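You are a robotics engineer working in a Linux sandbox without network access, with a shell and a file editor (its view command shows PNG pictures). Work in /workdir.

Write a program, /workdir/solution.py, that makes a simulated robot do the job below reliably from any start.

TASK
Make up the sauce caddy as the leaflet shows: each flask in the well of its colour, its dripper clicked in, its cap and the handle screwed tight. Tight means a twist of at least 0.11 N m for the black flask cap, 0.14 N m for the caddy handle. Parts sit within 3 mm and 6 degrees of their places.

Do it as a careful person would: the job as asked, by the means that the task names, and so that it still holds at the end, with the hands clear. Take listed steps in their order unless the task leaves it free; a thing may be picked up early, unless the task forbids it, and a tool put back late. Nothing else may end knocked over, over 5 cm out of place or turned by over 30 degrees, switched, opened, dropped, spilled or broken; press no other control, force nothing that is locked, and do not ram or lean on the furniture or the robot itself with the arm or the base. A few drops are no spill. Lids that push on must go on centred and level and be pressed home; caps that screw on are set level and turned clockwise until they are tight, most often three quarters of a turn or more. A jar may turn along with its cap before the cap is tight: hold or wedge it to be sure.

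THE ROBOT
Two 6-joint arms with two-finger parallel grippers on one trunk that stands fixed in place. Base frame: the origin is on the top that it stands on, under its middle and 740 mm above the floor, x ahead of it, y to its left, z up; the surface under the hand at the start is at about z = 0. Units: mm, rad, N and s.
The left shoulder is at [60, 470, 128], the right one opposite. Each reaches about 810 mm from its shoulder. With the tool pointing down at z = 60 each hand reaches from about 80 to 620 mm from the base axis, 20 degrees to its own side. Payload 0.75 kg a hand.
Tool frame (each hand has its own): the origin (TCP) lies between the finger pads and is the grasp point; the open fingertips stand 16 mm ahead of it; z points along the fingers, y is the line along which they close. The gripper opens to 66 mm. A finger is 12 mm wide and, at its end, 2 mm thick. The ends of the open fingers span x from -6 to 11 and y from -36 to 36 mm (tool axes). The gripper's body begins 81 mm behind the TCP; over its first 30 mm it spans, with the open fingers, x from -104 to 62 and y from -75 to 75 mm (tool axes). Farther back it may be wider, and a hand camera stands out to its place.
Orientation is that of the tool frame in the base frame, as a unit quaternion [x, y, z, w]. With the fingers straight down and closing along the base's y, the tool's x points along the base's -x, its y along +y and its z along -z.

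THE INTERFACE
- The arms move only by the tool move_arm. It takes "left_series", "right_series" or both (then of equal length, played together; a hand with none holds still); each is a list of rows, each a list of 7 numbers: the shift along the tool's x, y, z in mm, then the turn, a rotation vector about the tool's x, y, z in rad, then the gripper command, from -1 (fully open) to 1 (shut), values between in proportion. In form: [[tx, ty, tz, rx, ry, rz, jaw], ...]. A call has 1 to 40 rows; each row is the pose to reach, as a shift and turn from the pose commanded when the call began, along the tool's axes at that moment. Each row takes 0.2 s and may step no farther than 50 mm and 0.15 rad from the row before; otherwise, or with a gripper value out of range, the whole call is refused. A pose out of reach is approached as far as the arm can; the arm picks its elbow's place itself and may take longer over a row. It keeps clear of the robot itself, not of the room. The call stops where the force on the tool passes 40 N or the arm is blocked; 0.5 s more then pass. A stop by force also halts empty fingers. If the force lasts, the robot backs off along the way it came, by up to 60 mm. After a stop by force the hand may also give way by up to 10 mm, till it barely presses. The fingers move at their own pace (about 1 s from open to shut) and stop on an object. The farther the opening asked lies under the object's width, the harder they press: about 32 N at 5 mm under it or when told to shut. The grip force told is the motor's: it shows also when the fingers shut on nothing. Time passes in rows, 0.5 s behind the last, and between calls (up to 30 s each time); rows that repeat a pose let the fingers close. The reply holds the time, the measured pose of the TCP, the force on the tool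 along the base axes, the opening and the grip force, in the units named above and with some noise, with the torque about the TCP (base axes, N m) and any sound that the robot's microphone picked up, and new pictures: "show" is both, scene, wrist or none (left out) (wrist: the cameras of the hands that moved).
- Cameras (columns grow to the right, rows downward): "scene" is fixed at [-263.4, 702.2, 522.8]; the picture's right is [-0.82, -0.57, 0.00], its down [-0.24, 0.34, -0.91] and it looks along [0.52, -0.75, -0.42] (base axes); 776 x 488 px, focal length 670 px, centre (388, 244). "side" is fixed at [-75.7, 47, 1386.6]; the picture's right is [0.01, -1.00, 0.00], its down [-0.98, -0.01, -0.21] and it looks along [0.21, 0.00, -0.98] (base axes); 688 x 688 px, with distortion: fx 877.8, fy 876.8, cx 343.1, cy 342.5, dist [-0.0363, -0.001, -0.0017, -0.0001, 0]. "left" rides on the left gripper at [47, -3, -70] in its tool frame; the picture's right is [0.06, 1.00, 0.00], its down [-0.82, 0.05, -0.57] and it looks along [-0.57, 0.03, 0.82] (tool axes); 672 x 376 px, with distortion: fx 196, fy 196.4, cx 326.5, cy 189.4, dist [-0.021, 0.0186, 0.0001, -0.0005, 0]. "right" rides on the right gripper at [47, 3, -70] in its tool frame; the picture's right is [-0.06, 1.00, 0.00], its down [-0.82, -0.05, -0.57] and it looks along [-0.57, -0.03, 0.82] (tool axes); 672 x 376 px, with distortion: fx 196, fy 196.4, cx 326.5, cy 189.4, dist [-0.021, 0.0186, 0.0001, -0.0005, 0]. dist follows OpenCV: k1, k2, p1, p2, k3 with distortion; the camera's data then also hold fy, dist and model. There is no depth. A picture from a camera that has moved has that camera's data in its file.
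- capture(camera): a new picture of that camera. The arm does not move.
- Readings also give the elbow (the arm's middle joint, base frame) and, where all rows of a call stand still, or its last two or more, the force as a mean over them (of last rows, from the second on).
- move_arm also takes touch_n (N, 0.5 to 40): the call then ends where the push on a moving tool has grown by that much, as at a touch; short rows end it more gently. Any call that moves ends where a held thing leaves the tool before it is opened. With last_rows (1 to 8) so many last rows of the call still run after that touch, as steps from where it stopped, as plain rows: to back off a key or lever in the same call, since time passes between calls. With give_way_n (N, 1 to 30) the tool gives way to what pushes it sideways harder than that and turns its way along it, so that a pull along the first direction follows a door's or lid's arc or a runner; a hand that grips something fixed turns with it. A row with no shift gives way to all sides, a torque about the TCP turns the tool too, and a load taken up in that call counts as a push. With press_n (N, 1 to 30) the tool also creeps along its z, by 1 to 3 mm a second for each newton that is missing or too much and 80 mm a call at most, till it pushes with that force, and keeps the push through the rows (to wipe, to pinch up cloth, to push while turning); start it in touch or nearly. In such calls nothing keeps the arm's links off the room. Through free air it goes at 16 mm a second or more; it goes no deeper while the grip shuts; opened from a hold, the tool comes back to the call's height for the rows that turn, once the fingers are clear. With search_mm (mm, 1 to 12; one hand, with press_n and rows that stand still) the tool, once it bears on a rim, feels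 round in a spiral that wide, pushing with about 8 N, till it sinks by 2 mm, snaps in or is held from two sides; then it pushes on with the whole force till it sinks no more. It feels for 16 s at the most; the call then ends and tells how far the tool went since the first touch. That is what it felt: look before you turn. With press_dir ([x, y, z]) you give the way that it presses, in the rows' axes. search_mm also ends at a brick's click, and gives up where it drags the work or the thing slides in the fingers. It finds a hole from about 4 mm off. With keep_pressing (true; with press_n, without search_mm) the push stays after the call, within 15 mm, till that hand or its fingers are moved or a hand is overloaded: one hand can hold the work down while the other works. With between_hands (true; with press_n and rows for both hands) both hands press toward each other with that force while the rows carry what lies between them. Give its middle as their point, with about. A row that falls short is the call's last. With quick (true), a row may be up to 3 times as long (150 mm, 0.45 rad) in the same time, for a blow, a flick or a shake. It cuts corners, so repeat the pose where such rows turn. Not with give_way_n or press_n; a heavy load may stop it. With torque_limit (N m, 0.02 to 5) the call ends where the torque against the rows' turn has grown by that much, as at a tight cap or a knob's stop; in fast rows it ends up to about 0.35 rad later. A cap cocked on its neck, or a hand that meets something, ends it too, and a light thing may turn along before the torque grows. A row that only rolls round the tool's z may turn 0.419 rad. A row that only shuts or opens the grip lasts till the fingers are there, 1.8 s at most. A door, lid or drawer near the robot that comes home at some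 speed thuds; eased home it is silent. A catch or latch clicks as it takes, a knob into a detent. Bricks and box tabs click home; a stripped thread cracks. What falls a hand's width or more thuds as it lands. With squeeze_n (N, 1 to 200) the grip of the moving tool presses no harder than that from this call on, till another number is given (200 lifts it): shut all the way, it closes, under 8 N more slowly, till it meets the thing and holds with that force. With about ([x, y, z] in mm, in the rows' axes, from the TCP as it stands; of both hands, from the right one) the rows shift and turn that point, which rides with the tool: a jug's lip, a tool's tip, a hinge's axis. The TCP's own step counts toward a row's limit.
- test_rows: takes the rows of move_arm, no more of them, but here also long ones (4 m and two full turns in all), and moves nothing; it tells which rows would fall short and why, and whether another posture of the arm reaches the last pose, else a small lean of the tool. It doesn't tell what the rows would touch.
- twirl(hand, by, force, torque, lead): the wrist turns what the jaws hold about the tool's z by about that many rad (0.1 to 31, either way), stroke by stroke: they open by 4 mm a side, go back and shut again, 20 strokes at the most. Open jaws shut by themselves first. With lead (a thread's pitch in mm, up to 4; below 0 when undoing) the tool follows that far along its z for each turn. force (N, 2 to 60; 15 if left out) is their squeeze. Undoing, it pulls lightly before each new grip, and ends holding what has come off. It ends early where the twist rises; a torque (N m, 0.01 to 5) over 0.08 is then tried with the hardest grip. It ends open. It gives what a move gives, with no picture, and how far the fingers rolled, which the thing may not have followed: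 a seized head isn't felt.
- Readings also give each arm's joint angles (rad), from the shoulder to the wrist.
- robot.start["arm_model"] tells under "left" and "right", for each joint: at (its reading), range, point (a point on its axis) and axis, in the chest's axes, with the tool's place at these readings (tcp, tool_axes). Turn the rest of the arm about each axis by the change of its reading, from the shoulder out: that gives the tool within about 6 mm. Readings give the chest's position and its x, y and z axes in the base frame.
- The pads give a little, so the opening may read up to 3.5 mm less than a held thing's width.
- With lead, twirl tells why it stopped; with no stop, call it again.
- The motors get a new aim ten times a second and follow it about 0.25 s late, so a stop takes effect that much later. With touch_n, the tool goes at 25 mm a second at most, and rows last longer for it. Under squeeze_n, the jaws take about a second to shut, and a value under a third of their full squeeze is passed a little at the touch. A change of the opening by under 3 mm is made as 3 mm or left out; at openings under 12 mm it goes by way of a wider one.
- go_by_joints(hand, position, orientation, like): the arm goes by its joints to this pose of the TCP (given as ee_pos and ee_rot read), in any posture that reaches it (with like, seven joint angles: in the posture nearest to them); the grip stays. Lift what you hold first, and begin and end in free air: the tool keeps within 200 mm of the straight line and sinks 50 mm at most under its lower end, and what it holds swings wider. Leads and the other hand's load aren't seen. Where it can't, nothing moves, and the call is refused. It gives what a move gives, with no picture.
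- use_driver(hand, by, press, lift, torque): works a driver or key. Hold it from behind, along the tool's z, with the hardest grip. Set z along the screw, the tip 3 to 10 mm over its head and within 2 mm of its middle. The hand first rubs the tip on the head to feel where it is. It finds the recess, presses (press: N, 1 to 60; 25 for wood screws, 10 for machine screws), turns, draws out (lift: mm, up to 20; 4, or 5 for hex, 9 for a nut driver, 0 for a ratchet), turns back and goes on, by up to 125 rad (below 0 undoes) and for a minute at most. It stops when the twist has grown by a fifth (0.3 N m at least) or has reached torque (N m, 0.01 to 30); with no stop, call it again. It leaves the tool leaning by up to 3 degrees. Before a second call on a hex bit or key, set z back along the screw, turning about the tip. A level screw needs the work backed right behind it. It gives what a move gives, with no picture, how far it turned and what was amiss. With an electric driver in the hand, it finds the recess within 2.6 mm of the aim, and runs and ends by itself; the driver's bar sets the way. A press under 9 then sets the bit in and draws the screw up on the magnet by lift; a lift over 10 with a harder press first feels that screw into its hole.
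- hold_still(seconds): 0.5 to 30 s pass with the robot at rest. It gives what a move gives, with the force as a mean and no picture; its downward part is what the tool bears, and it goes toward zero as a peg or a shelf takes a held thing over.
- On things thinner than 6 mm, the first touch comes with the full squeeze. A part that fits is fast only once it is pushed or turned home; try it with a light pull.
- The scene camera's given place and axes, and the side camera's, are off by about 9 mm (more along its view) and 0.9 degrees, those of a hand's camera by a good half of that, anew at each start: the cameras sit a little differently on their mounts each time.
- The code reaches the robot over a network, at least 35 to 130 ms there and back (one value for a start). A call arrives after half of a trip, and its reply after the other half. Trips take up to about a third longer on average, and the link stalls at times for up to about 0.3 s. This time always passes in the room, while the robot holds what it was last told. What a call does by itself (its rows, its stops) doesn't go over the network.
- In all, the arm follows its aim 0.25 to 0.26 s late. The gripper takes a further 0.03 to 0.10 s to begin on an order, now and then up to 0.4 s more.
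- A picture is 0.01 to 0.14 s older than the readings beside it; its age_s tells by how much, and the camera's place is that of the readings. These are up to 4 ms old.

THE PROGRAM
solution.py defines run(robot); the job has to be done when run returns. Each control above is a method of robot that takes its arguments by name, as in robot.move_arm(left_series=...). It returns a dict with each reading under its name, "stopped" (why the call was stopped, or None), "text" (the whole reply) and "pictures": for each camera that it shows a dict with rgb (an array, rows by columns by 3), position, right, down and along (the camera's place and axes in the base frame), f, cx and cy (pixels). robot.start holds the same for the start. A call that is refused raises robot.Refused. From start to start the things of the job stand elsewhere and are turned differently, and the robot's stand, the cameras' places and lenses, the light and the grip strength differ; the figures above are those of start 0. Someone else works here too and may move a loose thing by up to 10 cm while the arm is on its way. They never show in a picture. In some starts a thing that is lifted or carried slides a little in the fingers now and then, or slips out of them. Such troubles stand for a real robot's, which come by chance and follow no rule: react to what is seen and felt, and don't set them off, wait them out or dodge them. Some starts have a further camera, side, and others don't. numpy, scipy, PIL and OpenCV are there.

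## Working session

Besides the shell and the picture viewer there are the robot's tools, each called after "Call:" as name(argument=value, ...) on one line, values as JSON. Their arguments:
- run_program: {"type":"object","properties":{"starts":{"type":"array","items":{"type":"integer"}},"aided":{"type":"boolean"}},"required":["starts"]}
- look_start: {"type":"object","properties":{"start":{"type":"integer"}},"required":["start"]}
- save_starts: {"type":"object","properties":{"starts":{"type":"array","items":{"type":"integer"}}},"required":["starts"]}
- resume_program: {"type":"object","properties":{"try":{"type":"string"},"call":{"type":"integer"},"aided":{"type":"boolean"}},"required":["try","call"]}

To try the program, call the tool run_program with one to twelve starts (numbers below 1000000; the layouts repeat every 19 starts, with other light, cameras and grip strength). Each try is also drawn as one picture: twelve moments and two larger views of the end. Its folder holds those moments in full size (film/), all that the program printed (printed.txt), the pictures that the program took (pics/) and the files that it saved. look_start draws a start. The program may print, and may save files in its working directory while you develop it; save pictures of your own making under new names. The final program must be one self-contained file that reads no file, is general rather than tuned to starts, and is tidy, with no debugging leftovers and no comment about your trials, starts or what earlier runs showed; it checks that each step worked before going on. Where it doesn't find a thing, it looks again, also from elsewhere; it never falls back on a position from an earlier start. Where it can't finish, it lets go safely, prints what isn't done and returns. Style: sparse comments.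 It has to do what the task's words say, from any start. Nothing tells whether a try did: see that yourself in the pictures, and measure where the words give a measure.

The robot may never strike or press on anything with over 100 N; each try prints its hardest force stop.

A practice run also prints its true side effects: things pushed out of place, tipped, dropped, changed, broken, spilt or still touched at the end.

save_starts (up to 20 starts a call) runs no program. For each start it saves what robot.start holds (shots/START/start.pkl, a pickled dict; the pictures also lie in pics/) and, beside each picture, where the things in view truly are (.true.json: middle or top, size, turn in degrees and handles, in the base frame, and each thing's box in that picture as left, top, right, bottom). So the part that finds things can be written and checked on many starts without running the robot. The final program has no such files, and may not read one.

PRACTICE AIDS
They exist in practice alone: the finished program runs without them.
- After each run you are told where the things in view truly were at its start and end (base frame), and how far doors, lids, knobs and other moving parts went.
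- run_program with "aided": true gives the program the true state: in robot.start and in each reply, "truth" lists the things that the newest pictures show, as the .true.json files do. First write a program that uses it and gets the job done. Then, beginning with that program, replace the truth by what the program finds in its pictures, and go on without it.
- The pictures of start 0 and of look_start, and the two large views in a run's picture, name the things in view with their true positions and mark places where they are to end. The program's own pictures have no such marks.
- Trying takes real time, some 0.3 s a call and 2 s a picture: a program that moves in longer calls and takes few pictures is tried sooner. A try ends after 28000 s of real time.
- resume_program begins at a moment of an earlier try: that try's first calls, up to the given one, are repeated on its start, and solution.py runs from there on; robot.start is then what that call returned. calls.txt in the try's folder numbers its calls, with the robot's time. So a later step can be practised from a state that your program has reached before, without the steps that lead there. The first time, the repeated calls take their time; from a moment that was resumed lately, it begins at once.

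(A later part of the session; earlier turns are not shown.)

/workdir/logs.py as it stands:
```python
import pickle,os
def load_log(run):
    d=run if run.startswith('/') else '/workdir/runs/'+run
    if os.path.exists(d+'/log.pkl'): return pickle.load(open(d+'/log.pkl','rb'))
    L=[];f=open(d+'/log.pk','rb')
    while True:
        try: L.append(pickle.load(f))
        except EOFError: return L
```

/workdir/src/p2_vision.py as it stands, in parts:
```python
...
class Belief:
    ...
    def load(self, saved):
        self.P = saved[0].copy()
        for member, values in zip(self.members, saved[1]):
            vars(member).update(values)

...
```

```bash
cd /workdir && grep -v '      look\|   find\| trim ' runs/024_start42/say.txt | awk '$1>925' | cut -c1-130 | head -70; for r in 39 44 46 49; do echo == $r; grep ' stroke \|screwed\|strokes' runs/024_start$r/say.txt | awk '/strokes handle/{f=1} f' | cut -c1-110; done
```

```text
929 1407s mate handle 3 [-0.4   1.31  1.8 ] [ 0.77 -0.2   1.25] [-3.3  5.1  5.4]
930 1408s mate handle 3 [-0.4   1.31  1.8 ] [ 1.06 -0.5   1.25] [-3.   5.3  6.4]
939 1419s mate handle 4 [-2.46  1.27  6.22] [ 1.03 -3.67  1.34] [-2.1  4.4  4. ]
940 1420s mate handle 4 [-2.46  1.27  6.22] [ 1.26 -3.81  1.29] [-5.1  9.3  5.9]
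949 1432s mate handle 5 [ 0.99 -1.65  4.63] [ 1.27 -1.41  1.38] [-4.8 10.1  2.1]
950 1433s mate handle 5 [ 0.99 -1.65  4.63] [ 2.03 -2.26  1.32] [ 2.7 -4.7 15.3]
959 1444s mate handle 6 [0.39 0.09 4.09] [-0.   -2.26  2.45] [-4.1  9.2  3.3]
960 1445s mate handle 6 [0.39 0.09 4.09] [ 0.4  -2.4   2.37] [ 1.1  0.7 11.1]
969 1456s mate handle 7 [-0.97  0.28  4.06] [ 0.71 -4.85  2.75] [-5.  10.4  2.7]
970 1457s mate handle 7 [-0.97  0.28  4.06] [ 1.28 -5.7   2.58] [ 2.  -0.6 12.3]
979 1468s mate handle 8 [0.73 2.52 2.32] [ 1.01 -1.03 -3.85] [-3.6  7.4  2.1]
983 1474s confirm handle [-0.07  0.08  0.08] 0.137
983 1474s strokes handle left 0.0 34
992 1495s    turn 9 8 0.15 28.2 [ 1.9 -4.1 -0.7] [-1.3   0.3  -0.67] None
993 1497s    turn 17 16 0.12 28.2 [-0.6  1.9 -0.8] [-0.43  1.55 -0.33] None
994 1500s    turn 25 24 0.14 28.2 [-3.6 10.6 -3.3] [ 1.25  1.95 -0.24] None
995 1502s    turn 33 32 0.16 28.2 [-3.6  8.7 -3.4] [ 2.34  0.73 -0.13] None
996 1503s  stroke 32 0.0 0.14 [ 0.2   0.39 32.85]
1005 1523s    turn 9 40 0.1 27.0 [ 3.  -3.8  5.1] [-0.27  0.57 -0.1 ] None
1006 1526s    turn 17 48 0.15 27.0 [-1.5  3.7  0.5] [ 0.64  1.23 -0.02] None
1007 1528s    turn 25 56 0.17 27.0 [ 3.6 -4.8  5. ] [ 0.89  1.02 -0.15] None
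1008 1530s    turn 33 64 0.1 27.0 [-4.1  8.3  0.5] [ 1.25  0.26 -0.01] None
1009 1532s  stroke 64 0.0 0.13 [ 0.29  0.46 32.01]
1016 1549s    turn 9 72 0.15 28.2 [ 0.5  0.2 -1.7] [-0.03  0.66 -0.02] None
1017 1552s    turn 17 80 0.13 28.2 [-0.6  0.8 -1.2] [0.56 0.87 0.04] None
1018 1554s    turn 25 88 0.14 28.2 [-4.2  8.2 -9.2] [1.11 0.72 0.35] None
1019 1556s    turn 33 96 0.07 28.2 [ 0.6 -0.7  1.2] [1.05 0.25 0.36] None
1020 1557s  stroke 96 0.0 0.13 [ 0.39  0.46 31.17]
1027 1574s    turn 9 104 0.12 26.7 [-0.9  2.3  3.5] [-0.09  0.51  0.07] None
1028 1576s    turn 17 112 0.16 26.7 [ 2.3 -2.3 -0.1] [ 0.69  1.15 -0.1 ] None
1029 1578s    turn 25 120 0.13 26.7 [-1.3  2.5 -4.9] [ 1.33  1.11 -0.08] None
1030 1581s    turn 33 128 0.14 26.7 [-2.8  5.8 -6.1] [1.42 0.81 0.13] None
1031 1582s  stroke 128 0.0 0.13 [ 0.62  0.74 30.52]
1038 1600s    turn 9 136 0.11 26.4 [-5.1  7.8 -5.5] [-0.15  1.18 -0.27] None
1039 1602s    turn 17 144 0.13 26.4 [ 2.9 -5.1 -0.1] [0.7  1.32 0.05] None
1040 1604s    turn 25 152 0.14 26.4 [  6.4 -11.1   5.1] [ 1.25  1.16 -0.18] None
1041 1606s    turn 33 160 0.1 26.4 [-5.5  9.3 -4.5] [2.04 0.87 0.  ] None
1042 1608s  stroke 160 0.0 0.13 [ 0.79  0.99 30.  ]
1049 1626s    turn 9 168 0.12 27.0 [-1.   1.3  0.2] [-0.28  0.87 -0.19] None
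1050 1628s    turn 17 176 0.13 27.0 [ 2.7 -5.3  0. ] [ 0.69  1.68 -0.18] None
1051 1631s    turn 25 184 0.15 27.0 [  6.2 -10.4   4.4] [ 1.71  1.32 -0.17] None
1052 1633s    turn 33 192 0.21 27.0 [-3.3  6.8 -8.1] [ 1.79  0.55 -0.22] None
1053 1635s  stroke 192 0.0 0.13 [ 0.89  1.17 30.  ]
1060 1650s !! stopped in row 3 (left hand): the torque grew by the amount asked; the commanded pose is now the measured one
1060 1650s    turn 2 193 -0.3 28.2 [-2.8  5.6 -0.9] [-0.02 -0.    0.04] stopped in row 3 (left hand): the torque grew by the amoun
1061 1651s    turn 3 194 0.35 28.2 [-4.3  7.6 -3.8] [-0.12  0.11  0.07] None
1062 1651s    turn 4 195 0.49 28.2 [ 2.8 -8.5  7.1] [-0.21  0.04  0.01] None
1063 1653s  stroke 195 0.36 0.13 [ 0.98  1.45 30.  ]
1065 1655s screwed [ 1.12  1.49 29.84] 0.847
1065 1655s OK screw_handle
1065 1655s OK tidy_up
1066 1659s OK park
1067 1660s OK park
== 39
925 1445s strokes handle left 0.0 18
940 1470s  stroke 16 0.0 0.1 [-0.21  0.02 33.19]
947 1485s  stroke 32 0.0 0.105 [-0.15 -0.06 32.82]
955 1501s  stroke 48 0.0 0.1 [-0.15 -0.05 32.62]
963 1516s  stroke 64 0.0 0.085 [-0.14  0.07 32.33]
971 1531s  stroke 80 0.0 0.09 [-0.09 -0.02 32.06]
979 1548s  stroke 96 0.0 0.09 [-0.    0.05 31.68]
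989 1566s  stroke 112 0.0 0.09 [ 0.08  0.02 31.43]
996 1582s  stroke 128 0.0 0.09 [ 0.15 -0.02 30.99]
1005 1600s  stroke 144 0.0 0.1 [ 0.15  0.03 30.8 ]
1012 1614s  stroke 160 0.0 0.1 [ 0.23 -0.01 30.32]
1019 1629s  stroke 176 0.0 0.1 [ 0.26  0.07 30.  ]
1027 1645s  stroke 192 0.0 0.1 [ 0.23  0.09 30.  ]
1035 1658s  stroke 196 0.32 0.1 [ 0.27 -0.03 30.  ]
1037 1660s screwed [ 0.36  0.05 29.49] 0.048
== 44
993 1495s strokes handle left 10.0 14
1006 1515s  stroke 12 0.0 0.12 [-0.1  -0.01 32.9 ]
1015 1530s  stroke 24 0.0 0.125 [-0.05  0.02 32.93]
1023 1544s  stroke 36 0.0 0.13 [-0.24  0.05 32.9 ]
1036 1564s  stroke 48 0.0 0.125 [-0.2   0.14 32.73]
1049 1585s  stroke 60 0.0 0.12 [-0.22  0.24 32.56]
1058 1601s  stroke 72 0.0 0.12 [-0.22  0.38 32.22]
1068 1618s  stroke 84 0.0 0.12 [-0.26  0.41 32.33]
1080 1637s  stroke 96 0.0 0.12 [-0.5   0.46 31.88]
1088 1651s  stroke 108 0.0 0.12 [-0.8   0.45 31.79]
1097 1666s  stroke 120 0.0 0.12 [-0.9   0.4  31.41]
1109 1686s  stroke 132 0.0 0.12 [-1.2   0.39 31.18]
1120 1703s  stroke 144 0.0 0.12 [-1.32  0.31 31.12]
1129 1718s  stroke 156 0.0 0.12 [-1.44  0.31 30.81]
1138 1734s  stroke 168 0.0 0.12 [-1.65  0.22 30.57]
1147 1749s  stroke 180 0.0 0.12 [-1.75  0.18 30.2 ]
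1156 1765s  stroke 192 0.17 0.12 [-1.8  0.2 30. ]
1170 1784s  stroke 195 0.26 0.12 [-1.84  0.1  30.  ]
1172 1786s screwed [-1.56 -0.19 29.51] 1.036
== 46
769 1206s strokes handle right 0.0 34
784 1233s  stroke 32 0.0 0.08 [ 0.03 -0.19 32.52]
795 1257s  stroke 64 0.0 0.08 [ 0.05 -0.03 31.8 ]
805 1279s  stroke 96 0.0 0.08 [ 0.05  0.1  31.23]
818 1305s  stroke 128 0.0 0.09 [ 0.12  0.19 30.58]
827 1327s  stroke 160 0.0 0.08 [ 0.06  0.17 30.  ]
839 1352s  stroke 192 0.25 0.08 [ 0.03  0.2  30.  ]
841 1354s screwed [-0.06  0.22 29.29] 0.204
== 49
655 1074s strokes handle left 0.0 34
671 1103s  stroke 32 0.0 0.09 [ 0.22  0.11 32.67]
680 1124s  stroke 64 0.0 0.09 [ 0.15  0.06 31.95]
693 1151s  stroke 96 0.0 0.09 [ 0.32 -0.13 31.32]
707 1179s  stroke 128 0.0 0.09 [ 0.31 -0.14 30.65]
718 1203s  stroke 160 0.0 0.09 [ 0.4  -0.23 30.01]
728 1227s  stroke 192 -0.39 0.09 [ 0.37 -0.28 30.  ]
742 1249s  stroke 195 0.24 0.09 [ 0.37 -0.37 30.  ]
744 1251s screwed [ 0.33 -0.25 29.67] 0.271
```

```bash
cd /workdir && cat exp/search.py; cat exp/noise.py; ls exp; cat runs/028_start38/printed.txt | head -30
```

```text
def trial(c,arm,thing,base,seat,offs,n0,press=6,wide=5):
    way=WAYS[thing.model];r=c.robot
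    turn,cost=c.ends(arm,thing,base.place()@seat,inv(thing.local),1)
    goal=lambda h,aside=(0,0):pose((*aside,h))@base.place()@seat@turn@inv(thing.local)
    rel=lambda:(thing.place()-base.place()@seat)[:3,3]-way.mouth*Z
    c.travel(arm,goal(way.lifts[1]))
    for k,off in enumerate(offs):
        base.root().loosen(level(.3,.003));base.loosen(level(.3,.003));c.look(arm,base,thing)
        if k==0: arm.slide(goal(way.mouth+7),10);c.look(arm,base,thing)
        aside=spin(2,2.4*(k+n0))[:2,0]*off
        arm.settle(goal(way.mouth+3,aside),apply(thing.local,way.foot),.7,2.2)
        b=rel();t=r.t;l0=thing.local.copy()
        o=arm.send([np.eye(4)]*2,press_n=press,search_mm=wide,press_dir=[float(v) for v in -arm.place()[2,:3]])
        a=rel();f=arm.force()
        extra=[l for l in o['text'].split('\n') if not l.startswith(('left_','right_','chest','t:','left joints','right joints'))]
        thing.loosen(SLID);base.loosen(level(.5,.01));c.look(arm,base,thing)
        print(r.n,thing.name,arm.name,'from',b.round(1),'to',a.round(1),'seen',rel().round(1),'slid',(thing.local-l0)[:3,3].round(1),'F',f,'%.0fs'%(r.t-t),' '.join(extra)[:260])
        if rel()[2]<-2.5: c.release(arm,thing,base,seat);c.done.add(thing);return
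        arm.slide(above(arm.place(),8-rel()[2]),6)
    raise Trouble('no')
def run(robot):
    r=Logged(robot);r.start=pickle.load(open('/workdir/shots/0/start.pkl','rb'));c=Dev(r);c.restore('/workdir/runs/024_start38/ck/334.ck')
    try:
        for n,off in enumerate((2,2.5,2,3)):
            arm,cap,flask,seat=c.fetch([x for x in c.caps if x not in c.done]);trial(c,arm,cap,flask,seat,(off,off,0,0,0),n)
        h=c.handle;(caddy,seat),=c.seats(h)
        arm,grip,_=c.strokes(h,apply(caddy.place(),seat[:3,3]));giver=c.other(arm)
        meeting = pose((280, 0, 310), spin(0, -arm.side * np.pi / 4)) @ pose((0, 0, -160))
        c.take(giver,h,c.plan(h,h.place(),meeting,[giver])[2]);c.pass_handle(giver,meeting,grip);c.dump();print('ck',r.n)
        trial(c,arm,h,caddy,seat,(2,2,1,1,0,0),0,3,4)
    except Exception: traceback.print_exc(file=sys.stdout)
def run(robot):
    r=Logged(robot);c=Dev(r);a=c.arms[0]
    c.park(c.arms[1]);rng=np.random.default_rng(0)
    for T,tip in ((pose((280,50,150),downward(-.8)),np.array([4,0,26.])),(pose((300,40,150),downward(-1.,.6)),np.array([14,0,22.]))):
        c.travel(a,T)
        at=lambda q:apply(forward(q)[0],tip)
        def shoulder(d):
            T_,axes,points=forward(a.q);v=np.cross(axes[1],at(a.q)-points[1]);return a.q+np.eye(6)[1]*d/v[2]
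        def ramp(q,n): return list(np.linspace(a.q,q,n+1)[1:])
        def s_trim(): want=at(a.q)-6*Z;a.trim(tip,-6*Z);return want
        def s_sh1(): q=shoulder(-6);a.follow(ramp(q,1)+[q]);return at(q)
        def s_sh6(): q=shoulder(-6);a.follow(ramp(q,8)+[q],onset=.003);return at(q)
        def s_sl1(): q=a.solve(above(a.place(),-6));a.follow(ramp(q,1)+[q],onset=.004);return at(q)
        def s_sl6(): q=a.solve(above(a.place(),-6));a.follow(ramp(q,8)+[q],onset=.004);return at(q)
        for f in (s_trim,s_sh1,s_sh6,s_sl1,s_sl6):
            E=[];F=[]
            for i in range(10):
                a.slide(above(T,10),10);a.slide(T,10)
                d=np.r_[rng.normal(size=2),0];w=at(a.q)+d;a.trim(tip,d);F.append(at(a.q)-w)
                w=f();E.append(at(a.q)-w)
            E=np.array(E)@spin(2,a.q[0]);F=np.array(F)@spin(2,a.q[0])
            print(f.__name__,r.n,'mean',E.mean(0),'std',E.std(0),' trim rms',np.sqrt((F**2).mean(0)))
dev.py
e1.py
e2.py
e3.py
e4.py
e5.py
e6.py
e7.py
e8.py
full.py
noise.py
s1.py
search.py
s_trim 42 mean [-0.21 -0.05  1.22] std [0.83 0.41 1.  ]  trim rms [1.18 0.58 0.19]
s_sh1 82 mean [-0.59 -0.4   0.27] std [0.85 0.75 1.16]  trim rms [1.37 0.69 1.28]
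s_sh6 122 mean [-0.79  0.18  0.3 ] std [1.17 0.82 1.1 ]  trim rms [1.64 0.72 0.39]
s_sl1 162 mean [1.31 0.02 1.24] std [0.84 0.19 1.  ]  trim rms [1.19 0.52 1.68]
s_sl6 202 mean [0.78 0.09 1.09] std [0.49 0.38 1.2 ]  trim rms [1.01 0.47 0.89]
s_trim 243 mean [-0.4  -0.14 -0.01] std [0.96 0.57 0.81]  trim rms [0.69 0.67 1.03]
s_sh1 283 mean [-0.14  0.17  0.8 ] std [0.66 0.58 1.22]  trim rms [1.1  1.01 1.96]
s_sh6 323 mean [-0.16 -0.04  0.04] std [0.81 0.5  0.78]  trim rms [1.09 0.38 1.6 ]
s_sl1 363 mean [ 0.85 -0.16  1.61] std [0.9  0.43 0.94]  trim rms [0.86 0.7  1.62]
s_sl6 403 mean [0.96 0.22 1.66] std [0.67 0.5  0.98]  trim rms [0.88 0.59 2.11]
```

```bash
cd /workdir && awk '/def mate/,/def release/' runs/023_start38/solution.py; awk '/def settle/,/def push/' runs/023_start38/solution.py; ls -la runs/028_start38 runs/025_start38 | head -30; cat cmds.py; cat runs/025_start38/printed.txt | cut -c1-400
```

```text
    def mate(self, arm, thing, base, seat):
        """Brings the held thing over its seat on the base and lowers it until it has gone in."""
        way = WAYS[thing.model]
        turn, cost = self.ends(arm, thing, base.place() @ seat, inv(thing.local), 1)
        if cost == np.inf:
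            raise Trouble('the %s cannot be brought to its place in this grip' % thing.name)

        def goal(height, aside=(0, 0)):
            return pose((*aside, height)) @ base.place() @ seat @ turn @ inv(thing.local)

        def height():
            return (thing.place() - base.place() @ seat)[2, 3]

        self.travel(arm, goal(way.lifts[1]))
        for attempt in range(12):
            self.check_hold(arm, thing)
            base.root().loosen(level(.3, .003))
            base.loosen(level(.3, .003))
            self.need(arm, base, thing)
            if attempt == 0:
                arm.slide(goal(way.mouth + 7), 10)
                self.look(arm, base, thing)
            aside = spin(2, 2.4 * attempt)[:2, 0] * .4 * max(0, attempt - 2) ** .7
            arm.settle(goal(way.mouth + 3.5, aside), apply(thing.local, way.foot), .7, 5, .4)
            before = (thing.place() - base.place() @ seat)[:3, 3]
            for depth in (5.5, 9):
                arm.slide(goal(way.mouth - depth, aside), 4, touching=True)
                self.say('mate', thing.name, attempt, before - way.mouth * Z, (thing.place() - base.place() @ seat)[:3, 3] - way.mouth * Z, arm.force())
                if height() < way.mouth - 3.6:
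                    return goal
                if arm.force()[2] > 5.5:
                    break
            arm.slide(above(arm.place(), way.mouth + 6 - height()), 6)
        raise Trouble('the %s does not go into its place' % thing.name)

    def release(self, arm, thing, base, seat):
    def settle(self, goal, tip=(0, 0, 0), tolerance=1., tries=4, upright=1.):
        """Corrects until the given point of the tool is where the goal has it."""
        for _ in range(tries):
            now = self.place()
            miss = (apply(goal, tip) - apply(now, tip)) * (1, 1, upright)
            if norm(miss) < tolerance and norm(rotvec(goal[:3, :3] @ now[:3, :3].T)) < .015 * tolerance:
                return
            self.slide(goal)

    def push(self, q, tip, force):
runs/025_start38:
total 5960
drwxr-xr-x  2 agent agent    4096 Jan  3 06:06 .
drwxr-xr-x 49 agent agent    4096 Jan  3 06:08 ..
-rw-r--r--  1 agent agent    2789 Jan  1  1970 calls.txt
-rw-r--r--  1 agent agent 1332865 Jan  1  1970 film.png
-rw-r--r--  1 agent agent 4669215 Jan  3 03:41 log.pk
-rw-r--r--  1 agent agent     990 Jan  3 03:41 printed.txt
-rw-r--r--  1 agent agent       0 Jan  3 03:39 say.txt
-rw-r--r--  1 agent agent   80715 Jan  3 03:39 solution.py

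runs/028_start38:
total 7312
drwxr-xr-x  4 agent agent    4096 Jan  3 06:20 .
drwxr-xr-x 49 agent agent    4096 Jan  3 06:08 ..
-rw-r--r--  1 agent agent    8285 Jan  1  1970 calls.txt
drwxr-xr-x  2 agent agent    4096 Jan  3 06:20 film
-rw-r--r--  1 agent agent 1539393 Jan  1  1970 film.png
-rw-r--r--  1 agent agent 5810696 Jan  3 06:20 log.pk
drwxr-xr-x  2 agent agent    4096 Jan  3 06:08 pics
-rw-r--r--  1 agent agent     821 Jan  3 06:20 printed.txt
-rw-r--r--  1 agent agent   16975 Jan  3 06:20 say.txt
-rw-r--r--  1 agent agent   81194 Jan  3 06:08 solution.py
"""cmd.py: reconstruct the commanded joints from a log"""
import sys,numpy as np
from logs import load_log
g={};exec(open('/workdir/src/p0_base.py').read(),g)
globals().update({k:g[k] for k in 'pose rot inverse forward gravity inv Rotation apply norm rotvec'.split()})
def series(run,h):
    L=load_log(run);stand=pose((60,470*(1 if h=='left' else -1),128))
    rp=lambda o:inv(stand)@pose(o[h+'_ee_pos'],Rotation.from_quat(o[h+'_ee_rot']).as_matrix())
    C=rp(L[0][2]);out=[]
    for i,(n,k,o) in enumerate(L):
        if h+'_ee_pos' not in o: continue
        rows=k.get(h+'_series');path=[]
        if rows:
            path=[C@pose(r[:3],rot(r[3:6])) for r in rows];C=path[-1]
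            if o.get('stopped'): C=rp(o)
        out.append(dict(i=i,n=n,t=o['t'],rows=len(path),path=inverse(np.array(path)) if path else None,c=inverse(C),q=inverse(rp(o)),C=C,T=rp(o),stop=o.get('stopped'),F=o[h+'_force'],w=o[h+'_width']))
    return out
if __name__=='__main__':
    np.set_printoptions(precision=1,suppress=True,linewidth=220)
    S=series(sys.argv[1],sys.argv[2]);a,b=map(int,sys.argv[3:5])
    f=lambda v:' '.join('%6.1f'%x for x in v)
    for p,s in zip(S,S[1:]):
        if a<=s['i']<=b: print(s['i'],s['n'][:3],'%2d'%s['rows'],'dc',f(1000*(s['c']-p['c'])),'| dq',f(1000*(s['q']-p['q'])),'| q-c',f(1000*(s['q']-s['c'])),(s['stop'] or '')[:20])
zero3 12 rms dq [0.23 0.38 0.95 0.51 0.19 0.59] rms dp [0.06 0.1  0.09]
tiny1 0.001 22 rms dq [0. 0. 0. 0. 0. 0.] rms dp [0. 0. 0.]
tiny3 0.001 32 rms dq [0.   0.05 0.2  0.   0.15 0.  ] rms dp [0.   0.   0.03]
tiny1 0.03 42 rms dq [0. 0. 0. 0. 0. 0.] rms dp [0. 0. 0.]
tiny3 0.03 52 rms dq [0. 0. 0. 0. 0. 0.] rms dp [0. 0. 0.]
tiny1 0.3 62 rms dq [0.41 0.43 0.61 0.42 0.31 0.39] rms dp [0.18 0.18 0.03]
tiny3 0.3 72 rms dq [0.14 0.39 0.69 0.42 0.76 0.02] rms dp [0.07 0.11 0.06]
tiny10 82 rms dq [0.   0.05 0.2  0.   0.15 0.  ] rms dp [0.   0.   0.03]
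ramp10 92 rms dq [0.29 1.34 1.66 0.59 1.24 0.45] rms dp [0.19 0.23 0.24]
touch 102 rms dq [0.05 0.41 0.87 0.   0.46 0.05] rms dp [0.03 0.05 0.05]
torque 112 rms dq [0.11 0.59 0.85 0.09 1.44 0.11] rms dp [0.13 0.16 0.32]
roll 122 rms dq [0.08 0.68 0.87 0.16 1.77 0.04] rms dp [0.15 0.27 0.13]
back 132 rms dq [0.1  0.84 2.61 0.13 2.66 0.14] rms dp [0.04 0.17 0.5 ]
zero3 142 rms dq [0.03 0.16 0.32 0.   0.18 0.03] rms dp [0.   0.03 0.03]
```

```bash
cd /workdir && grep -n '!!\|TROUBLE' runs/02[234]_*/say.txt | grep -v 'snap\|torque grew' | cut -c1-230; grep -c SLACK runs/02[234]_*/say.txt | tr '\n' ' '
```

```text
runs/023_start38/say.txt:50:64 122s !! stopped in row 6 (left hand): the held thing left the tool; the commanded pose is now the measured one
runs/023_start38/say.txt:138:214 335s !! None heard: thud
runs/023_start38/say.txt:141:216 337s TROUBLE click_dripper the dripper did not click in < click_dripper:1470
runs/023_start42/say.txt:303:462 722s TROUBLE screw_cap row 1 steps farther than a row can; nothing moved < screw_cap:1482 screw:1382 follow:631 send:617 call:1559 call:68 _answer:54
runs/023_start42/say.txt:318:504 792s TROUBLE screw_cap the cap was not where it had been < screw_cap:1477 fetch:1442 take:1174 need:1160
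runs/023_start42/say.txt:383:619 963s TROUBLE screw_cap row 1 steps farther than a row can; nothing moved < screw_cap:1482 screw:1382 follow:631 send:617 call:1559 call:68 _answer:54
runs/023_start42/say.txt:388:629 984s TROUBLE screw_cap row 1 steps farther than a row can; nothing moved < screw_cap:1482 screw:1382 follow:631 send:617 call:1559 call:68 _answer:54
runs/023_start42/say.txt:426:712 1120s TROUBLE screw_cap the cap was not where it had been < screw_cap:1481 confirm:1449 need:1160
runs/023_start42/say.txt:450:749 1186s TROUBLE screw_cap row 1 steps farther than a row can; nothing moved < screw_cap:1482 screw:1382 follow:631 send:617 call:1559 call:68 _answer:54
runs/023_start42/say.txt:487:776 1240s TROUBLE screw_cap the cap was not where it had been < screw_cap:1482 screw:1367 need:1160
runs/023_start42/say.txt:545:891 1452s TROUBLE screw_handle the handle was not where it had been < screw_handle:1502 confirm:1449 need:1160
runs/023_start42/say.txt:549:917 1495s TROUBLE screw_handle the handle was not where it had been < screw_handle:1503 screw:1367 need:1160
runs/023_start46/say.txt:287:462 693s TROUBLE screw_cap row 1 steps farther than a row can; nothing moved < screw_cap:1482 screw:1382 follow:631 send:617 call:1559 call:68 _answer:54
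runs/023_start46/say.txt:301:487 738s TROUBLE screw_cap row 1 steps farther than a row can; nothing moved < screw_cap:1482 screw:1382 follow:631 send:617 call:1559 call:68 _answer:54
runs/023_start46/say.txt:433:688 1061s TROUBLE screw_cap row 1 steps farther than a row can; nothing moved < screw_cap:1482 screw:1382 follow:631 send:617 call:1559 call:68 _answer:54
runs/023_start46/say.txt:464:734 1134s TROUBLE screw_handle no place to put the handle down < screw_handle:1494 relay:1301 set_down:1280
runs/023_start46/say.txt:465:734 1134s TROUBLE screw_handle the handle cannot be brought to its place in this grip < screw_handle:1498 mate:1209
runs/023_start46/say.txt:521:860 1320s TROUBLE screw_handle the handle was not where it had been < screw_handle:1502 confirm:1449 need:1160
runs/023_start46/say.txt:525:886 1362s TROUBLE screw_handle the handle was not where it had been < screw_handle:1503 screw:1367 need:1160
runs/023_start46/say.txt:530:912 1408s TROUBLE screw_handle the handle was not where it had been < screw_handle:1503 screw:1367 need:1160
runs/023_start46/say.txt:534:938 1451s TROUBLE screw_handle the handle was not where it had been < screw_handle:1503 screw:1367 need:1160
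runs/023_start49/say.txt:110:171 280s !! None heard: thud
runs/023_start49/say.txt:113:173 282s TROUBLE click_dripper the dripper did not click in < click_dripper:1470
runs/024_start38/say.txt:781:862 1354s !! None heard: thud
runs/024_start38/say.txt:787:889 1393s TROUBLE screw_handle the handle was not where it had been < screw_handle:1543 screw:1403 need:1189
runs/024_start38/say.txt:791:915 1438s TROUBLE screw_handle the handle was not where it had been < screw_handle:1543 screw:1403 need:1189
runs/024_start38/say.txt:796:941 1482s TROUBLE screw_handle the handle was not where it had been < screw_handle:1543 screw:1403 need:1189
runs/024_start38/say.txt:800:967 1527s TROUBLE screw_handle the handle was not where it had been < screw_handle:1543 screw:1403 need:1189
runs/024_start38/say.txt:805:993 1572s TROUBLE screw_handle the handle was not where it had been < screw_handle:1543 screw:1403 need:1189
runs/024_start38/say.txt:809:1019 1617s TROUBLE screw_handle the handle was not where it had been < screw_handle:1543 screw:1403 need:1189
runs/024_start38/say.txt:813:1045 1662s TROUBLE screw_handle the handle was not where it had been < screw_handle:1543 screw:1403 need:1189
runs/024_start39/say.txt:624:667 1009s TROUBLE screw_cap the cap does not go into its place < screw_cap:1515 mate:1267
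runs/024_start42/say.txt:171:157 232s TROUBLE place_flask the red flask does not go into its place < place_flask:1493 mate:1267
runs/024_start44/say.txt:582:616 934s TROUBLE screw_cap the cap does not go into its place < screw_cap:1515 mate:1267
runs/024_start44/say.txt:802:830 1236s TROUBLE screw_cap the cap does not go into its place < screw_cap:1515 mate:1267
runs/024_start49/say.txt:498:586 968s !! stopped in row 5 (right hand): the held thing left the tool; the commanded pose is now the measured one heard: thud
runs/024_start49/say.txt:499:586 968s TROUBLE screw_handle the right arm was stopped: stopped in row 5 (right hand): the held thing left the tool; the commanded pose is now the measured one < screw_handle:1536 pass_handle:1345 tra
runs/024_start49/say.txt:501:609 1009s TROUBLE screw_handle the handle slipped out of the hand < screw_handle:1536 pass_handle:1346 check_hold:1196
runs/023_start38/say.txt:4 runs/023_start42/say.txt:4 runs/023_start46/say.txt:4 runs/023_start49/say.txt:3 runs/024_start38/say.txt:3 runs/024_start39/say.txt:2 runs/024_start42/say.txt:3 runs/024_start44/say.txt:4 runs/024_start46/say.txt:1 runs/024_start49/say.txt:0 
```

```bash
cd /workdir && sed -n 36,66p runs/023_start38/say.txt | cut -c1-220; echo; sed -n 490,503p runs/024_start49/say.txt | cut -c1-200; sed -n '583,588p' runs/024_start49/calls.txt | cut -c1-200; grep -h SLACK runs/02[34]_*/say.txt | cut -c1-110
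```

```text
45 94s       look 0.89 brown  n286 0.89 su0 [ 0.  -0.1  0.1]
47 98s       look 0.97 caddy n437 0.97 su0 [0.3 0.3 0.1]
47 98s       look 0.55 brown  n285 0.55 su0 [ 0. -0. -0.]
49 100s       look 0.97 caddy n465 0.97 su0 [-0.1  0.1 -0.1]
49 100s       look 0.55 brown  n285 0.55 su0 [-0.  -0.   0.1]
51 104s mate brown flask 0 [-0.03 -0.08  4.48] [-0.04  0.5  -5.41] [ 0.1 -0.4 -0.2]
55 109s       look 0.83 caddy n404 0.87 su0 [-0.1 -0.   0.1] | brown  n165 0.75 su1 [-0.2 -0.1  2.2]
55 109s confirm brown flask [ 0.06 -0.15  2.16] 0.086
55 109s OK place_flask
55 109s fetch yellow flask caddy 0.635 ('left', np.float64(10.000000000000028))
58 114s       look 1.00 caddy n10 1.00 su0 [0.4 0.1 0.4]
58 114s       look 0.83 yellow n189 0.83 su1 [0.4 0.5 0. ]
60 116s       look 0.82 yellow n294 0.82 su0 [-0.  -0.   0.2]
63 120s       look 0.79 yellow n281 0.79 su1 [-0.2 -0.1  0.3]
64 122s !! stopped in row 6 (left hand): the held thing left the tool; the commanded pose is now the measured one
65 122s       look 0.94 SLACK 5.0 yellow n176 0.94 su21 [ -0.9   2.7 -42.6]
67 126s       look 0.80 caddy n221 0.86 su0 [ 0.1 -0.1  0.1] | brown  n201 0.74 su3 [-0.3 -0.4  0.5]
67 126s       look 0.75 yellow n177 0.75 su1 [ 0.1  0.3 -0.3]
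69 128s       look 0.79 caddy n215 0.83 su1 [ 0.   0.4 -0.1] | brown  n208 0.75 su1 [0.1 0.1 0.3]
69 128s       look 0.74 yellow n178 0.74 su0 [ 0.1  0.1 -0.1]
71 131s mate yellow flask 0 [-0.4  -0.11  3.85] [-0.86  0.09 -4.24] [ 3.9 -5.   0.2]
75 137s       look 0.81 caddy n185 0.81 su1 [-0.2 -0.2 -0.4] | brown  n162 0.74 su1 [0.  0.1 0.2] | yellow n130 0.88 su1 [ 0.3 -0.3  1.2]
75 137s confirm yellow flask [0.24 0.25 1.15] 0.183
75 137s OK place_flask
75 137s fetch red flask caddy 0.601 ('left', np.float64(10.000000000000028))
78 141s       look 0.87 caddy n291 0.93 su2 [ 0.6  0.5 -0.3] | yellow n127 0.75 su3 [ 0.4 -0.3  0.4]
78 141s       look 0.81 red fl n189 0.81 su0 [0.1 0.  0.1]
80 143s       look 0.82 caddy n146 0.90 su2 [ 0.5 -0.4 -0.2] | yellow n146 0.74 su1 [0.2 0.1 0.1]
80 143s       look 0.71 red fl n294 0.71 su0 [0.1 0.1 0.1]
84 148s       look 0.91 caddy n108 0.92 su2 [0.4 0.2 0. ] | yellow n56 0.91 su2 [0.2 0.1 0.2]
84 148s       look 0.77 red fl n281 0.77 su2 [ 0.  -0.1  0.4]

578 957s       look 0.88 caddy n173 0.98 su1 [-1.  -0.2 -0.5] | yellow n62 0.64 su2 [ 0.4  0.1 -0.3] | green  n78 0.94 su1 [ 0.1 -0.2 -0.1] | brown  n124 0.81 su3 [ 0.2  0.3 -0. ]
578 957s       look 0.92 handle n245 0.92 su3 [0.  1.5 0.6]
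580 959s       look 0.93 caddy n190 0.98 su0 [-0.2  0.   0.1] | yellow n31 0.71 su1 [ 0.3 -0.   0. ] | green  n48 1.00 su1 [ 0.  -0.1  0.2] | brown  n94 0.85 su3 [-0.3  0.1  0.4]
580 959s       look 0.92 handle n302 0.92 su1 [ 0.1 -0.1 -0.1]
583 963s       look 0.93 caddy n74 0.97 su1 [-0.3  0.   0.1] | brown  n36 0.83 su2 [0.  0.1 0.3]
583 963s       look 0.94 handle n227 0.94 su0 [-0.1  0.3 -0.3]
585 965s       look 0.81 caddy n45 0.98 su0 [ 0.1 -0.3 -0.3] | yellow n61 0.66 su1 [ 0.2 -0.  -0. ] | brown  n82 0.82 su4 [ 0.1  0.2 -0.3]
585 965s       look 0.76 handle n231 0.76 su0 [-0.1  0.  -0.1]
586 968s !! stopped in row 5 (right hand): the held thing left the tool; the commanded pose is now the measured one heard: thud
586 968s TROUBLE screw_handle the right arm was stopped: stopped in row 5 (right hand): the held thing left the tool; the commanded pose is now the measured one < screw_handle:1536 pass_handle:1345 tr
609 1009s    find handle [ 119. -319.] 0.88
609 1009s TROUBLE screw_handle the handle slipped out of the hand < screw_handle:1536 pass_handle:1346 check_hold:1196
609 1009s OK tidy_up
612 1016s       look 0.89 caddy n186 0.99 su1 [-0.5 -0.  -0.1] | red fl n20 0.75 su0 [-0.1  0.2 -0. ] | yellow n54 0.71 su1 [ 0.2 -0.  -0.2] | green  n100 0.88 su3 [-0.1  0.3 -0.1] | brown  n114 0.85 
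583 962.7 s capture
584 965.2 s move_arm
585 965.3 s capture
586 967.9 s move_arm
587 970.9 s move_arm
588 975.7 s move_arm
65 122s       look 0.94 SLACK 5.0 yellow n176 0.94 su21 [ -0.9   2.7 -42.6]
88 154s       look 0.68 SLACK 5.0 red fl n290 0.68 su2 [-9.   0.5  1.7]
108 180s       look 0.64 SLACK 5.0 red fl n284 0.64 su2 [ 9.4 -0.3  1.1]
199 308s       look 0.77 SLACK 5.0 drippe n105 0.77 su12 [15.5 -9.5 -9.5]
269 412s       look 0.88 SLACK 1.5 drippe n90 0.88 su1 [-0.3  0.2  1.2]
392 607s       look 0.73 SLACK 1.5 caddy n213 0.55 su0 [-0.1 -0.7  0.2] | yellow n32 0.94 su3 [-0.2  0.2 -0.3]
659 1038s       look 0.81 SLACK 1.5 caddy n364 0.77 su22 [-4.8  4.5 -0.2] | red fl n209 0.76 su0 [-0.  -0.   0
835 1366s       look 0.74 SLACK 1.5 handle n238 0.74 su2 [ 0.6  0.2 -2.6]
117 190s       look 0.67 SLACK 1.5 yellow n285 0.67 su1 [-0.2 -0.5  1.2]
140 224s       look 0.66 SLACK 1.5 red fl n280 0.66 su2 [ 0.8  0.8 -0.7]
274 405s       look 0.88 SLACK 1.5 drippe n89 0.88 su1 [-0.1 -0.   1.8]
734 1134s       look 0.74 SLACK 1.5 handle n231 0.74 su9 [-2.8 -1.8 -0.8]
43 89s       look 0.77 SLACK 5.0 yellow n320 0.77 su1 [-1.5 -0.3  0.8]
122 206s       look 0.61 SLACK 1.5 green  n316 0.61 su2 [ 0.3 -0.5 -2.6]
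159 258s       look 0.85 SLACK 5.0 drippe n93 0.85 su8 [  6.8  -3.1 -17.4]
92 158s       look 0.71 SLACK 6.0 yellow n280 0.71 su0 [ 0.7 -1.2 -0.6]
759 1222s       look 0.77 SLACK 1.5 handle n163 0.77 su1 [3.2 2.7 1.4]
799 1273s       look 0.75 SLACK 1.5 handle n175 0.75 su4 [2.1 5.7 1.4]
159 257s       look 0.53 SLACK 1.5 holder n238 0.52 su4 [-0.1  2.9  0.2] | drippe n137 0.28 su2 [-0.4  0.5 -0.
161 259s       look 0.82 SLACK 1.5 holder n273 0.76 su7 [-2.2 -2.8  0. ] | drippe n167 0.91 su6 [ 0.8 -0.5 -0.
92 149s       look 0.68 SLACK 6.0 red fl n308 0.68 su0 [ 1.   0.2 -0.6]
515 717s       look 0.78 SLACK 0.8 drippe n89 0.78 su2 [-0.4  0.5  0.6]
952 1434s       look 0.83 SLACK 6.0 handle n168 0.83 su0 [-1.5 -3.5  1.5]
74 133s       look 0.77 SLACK 1.5 yellow n287 0.77 su2 [ 1.9  0.8 -0.9]
408 635s       look 0.87 SLACK 1.5 cap n42 0.87 su2 [ 0.2 -0.7 -1.4]
444 682s       look 0.83 SLACK 6.0 caddy n237 0.74 su0 [-1.1  0.  -0.1] | red fl n54 0.96 su23 [-0.4  0.9  0. 
505 796s       look 0.76 SLACK 1.5 cap n51 0.76 su4 [ 0.6 -1.5 -1.9]
324 466s       look 0.87 SLACK 0.8 drippe n86 0.87 su2 [-0.5  0.4  0.6]
```

```bash
cd /workdir && cat > ckc.py <<'E'
import sys,pickle,glob,numpy as np
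for r in sys.argv[1:]:
    fs=sorted(glob.glob(r+'/ck/*.ck'),key=lambda f:int(f.split('/')[-1][:-3]));o=[]
    for f in fs:
        T=pickle.load(open(f,'rb'))['things'][1][1]
        if T is not None: o.append((T[0,3],T[1,3],np.degrees(np.arctan2(T[1,0],T[0,0]))))
    o=np.array(o);d=o-o[0]
    print(r[5:],o[0].round(),' '.join('%.0f/%.0f'%(np.hypot(a,b),c) for a,b,c in d))
E
python ckc.py runs/024_*
```

```text
024_start38 [280.  55. -85.] 0/0 0/0 0/0 1/0 1/0 1/0 1/0 1/0 1/0 1/-0 1/-0 1/-0 2/-0 2/-0 2/-0 2/-0 2/-0 2/-0 2/-0 2/-0 2/-0 2/-0
024_start39 [ 138.   61. -173.] 0/0 1/0 1/0 1/0 1/0 2/0 2/0 2/0 2/0 2/0 2/0 2/0 1/0 1/0 4/-0 4/-0 4/-0
024_start42 [293.  14. -86.] 0/0 0/0 1/-0 1/-0 2/-0 1/-0 2/-0 2/-0 2/-0 2/-0 3/-0 3/-0 3/-0 3/-0 3/0 3/0 3/0
024_start44 [414.  82. 100.] 0/0 1/-0 1/-0 1/-0 1/-0 1/-0 1/-0 1/0 1/-0 2/-0 2/-0 2/-1 3/-0 3/-0 2/-1 3/-0 3/-0 3/-0
024_start46 [317. -25.  -9.] 0/0 0/0 1/0 2/0 2/0 2/0 2/0 2/0 2/0 2/0 1/0 1/0 1/0 2/0 2/0 2/0
024_start49 [200.  16.   0.] 0/0 0/0 1/-0 1/-0 1/0 0/-0 0/0 0/0 0/0 0/0 1/-0 1/-0 2/-0 1/-0 1/-0 1/-0 1/-0 1/-0
```

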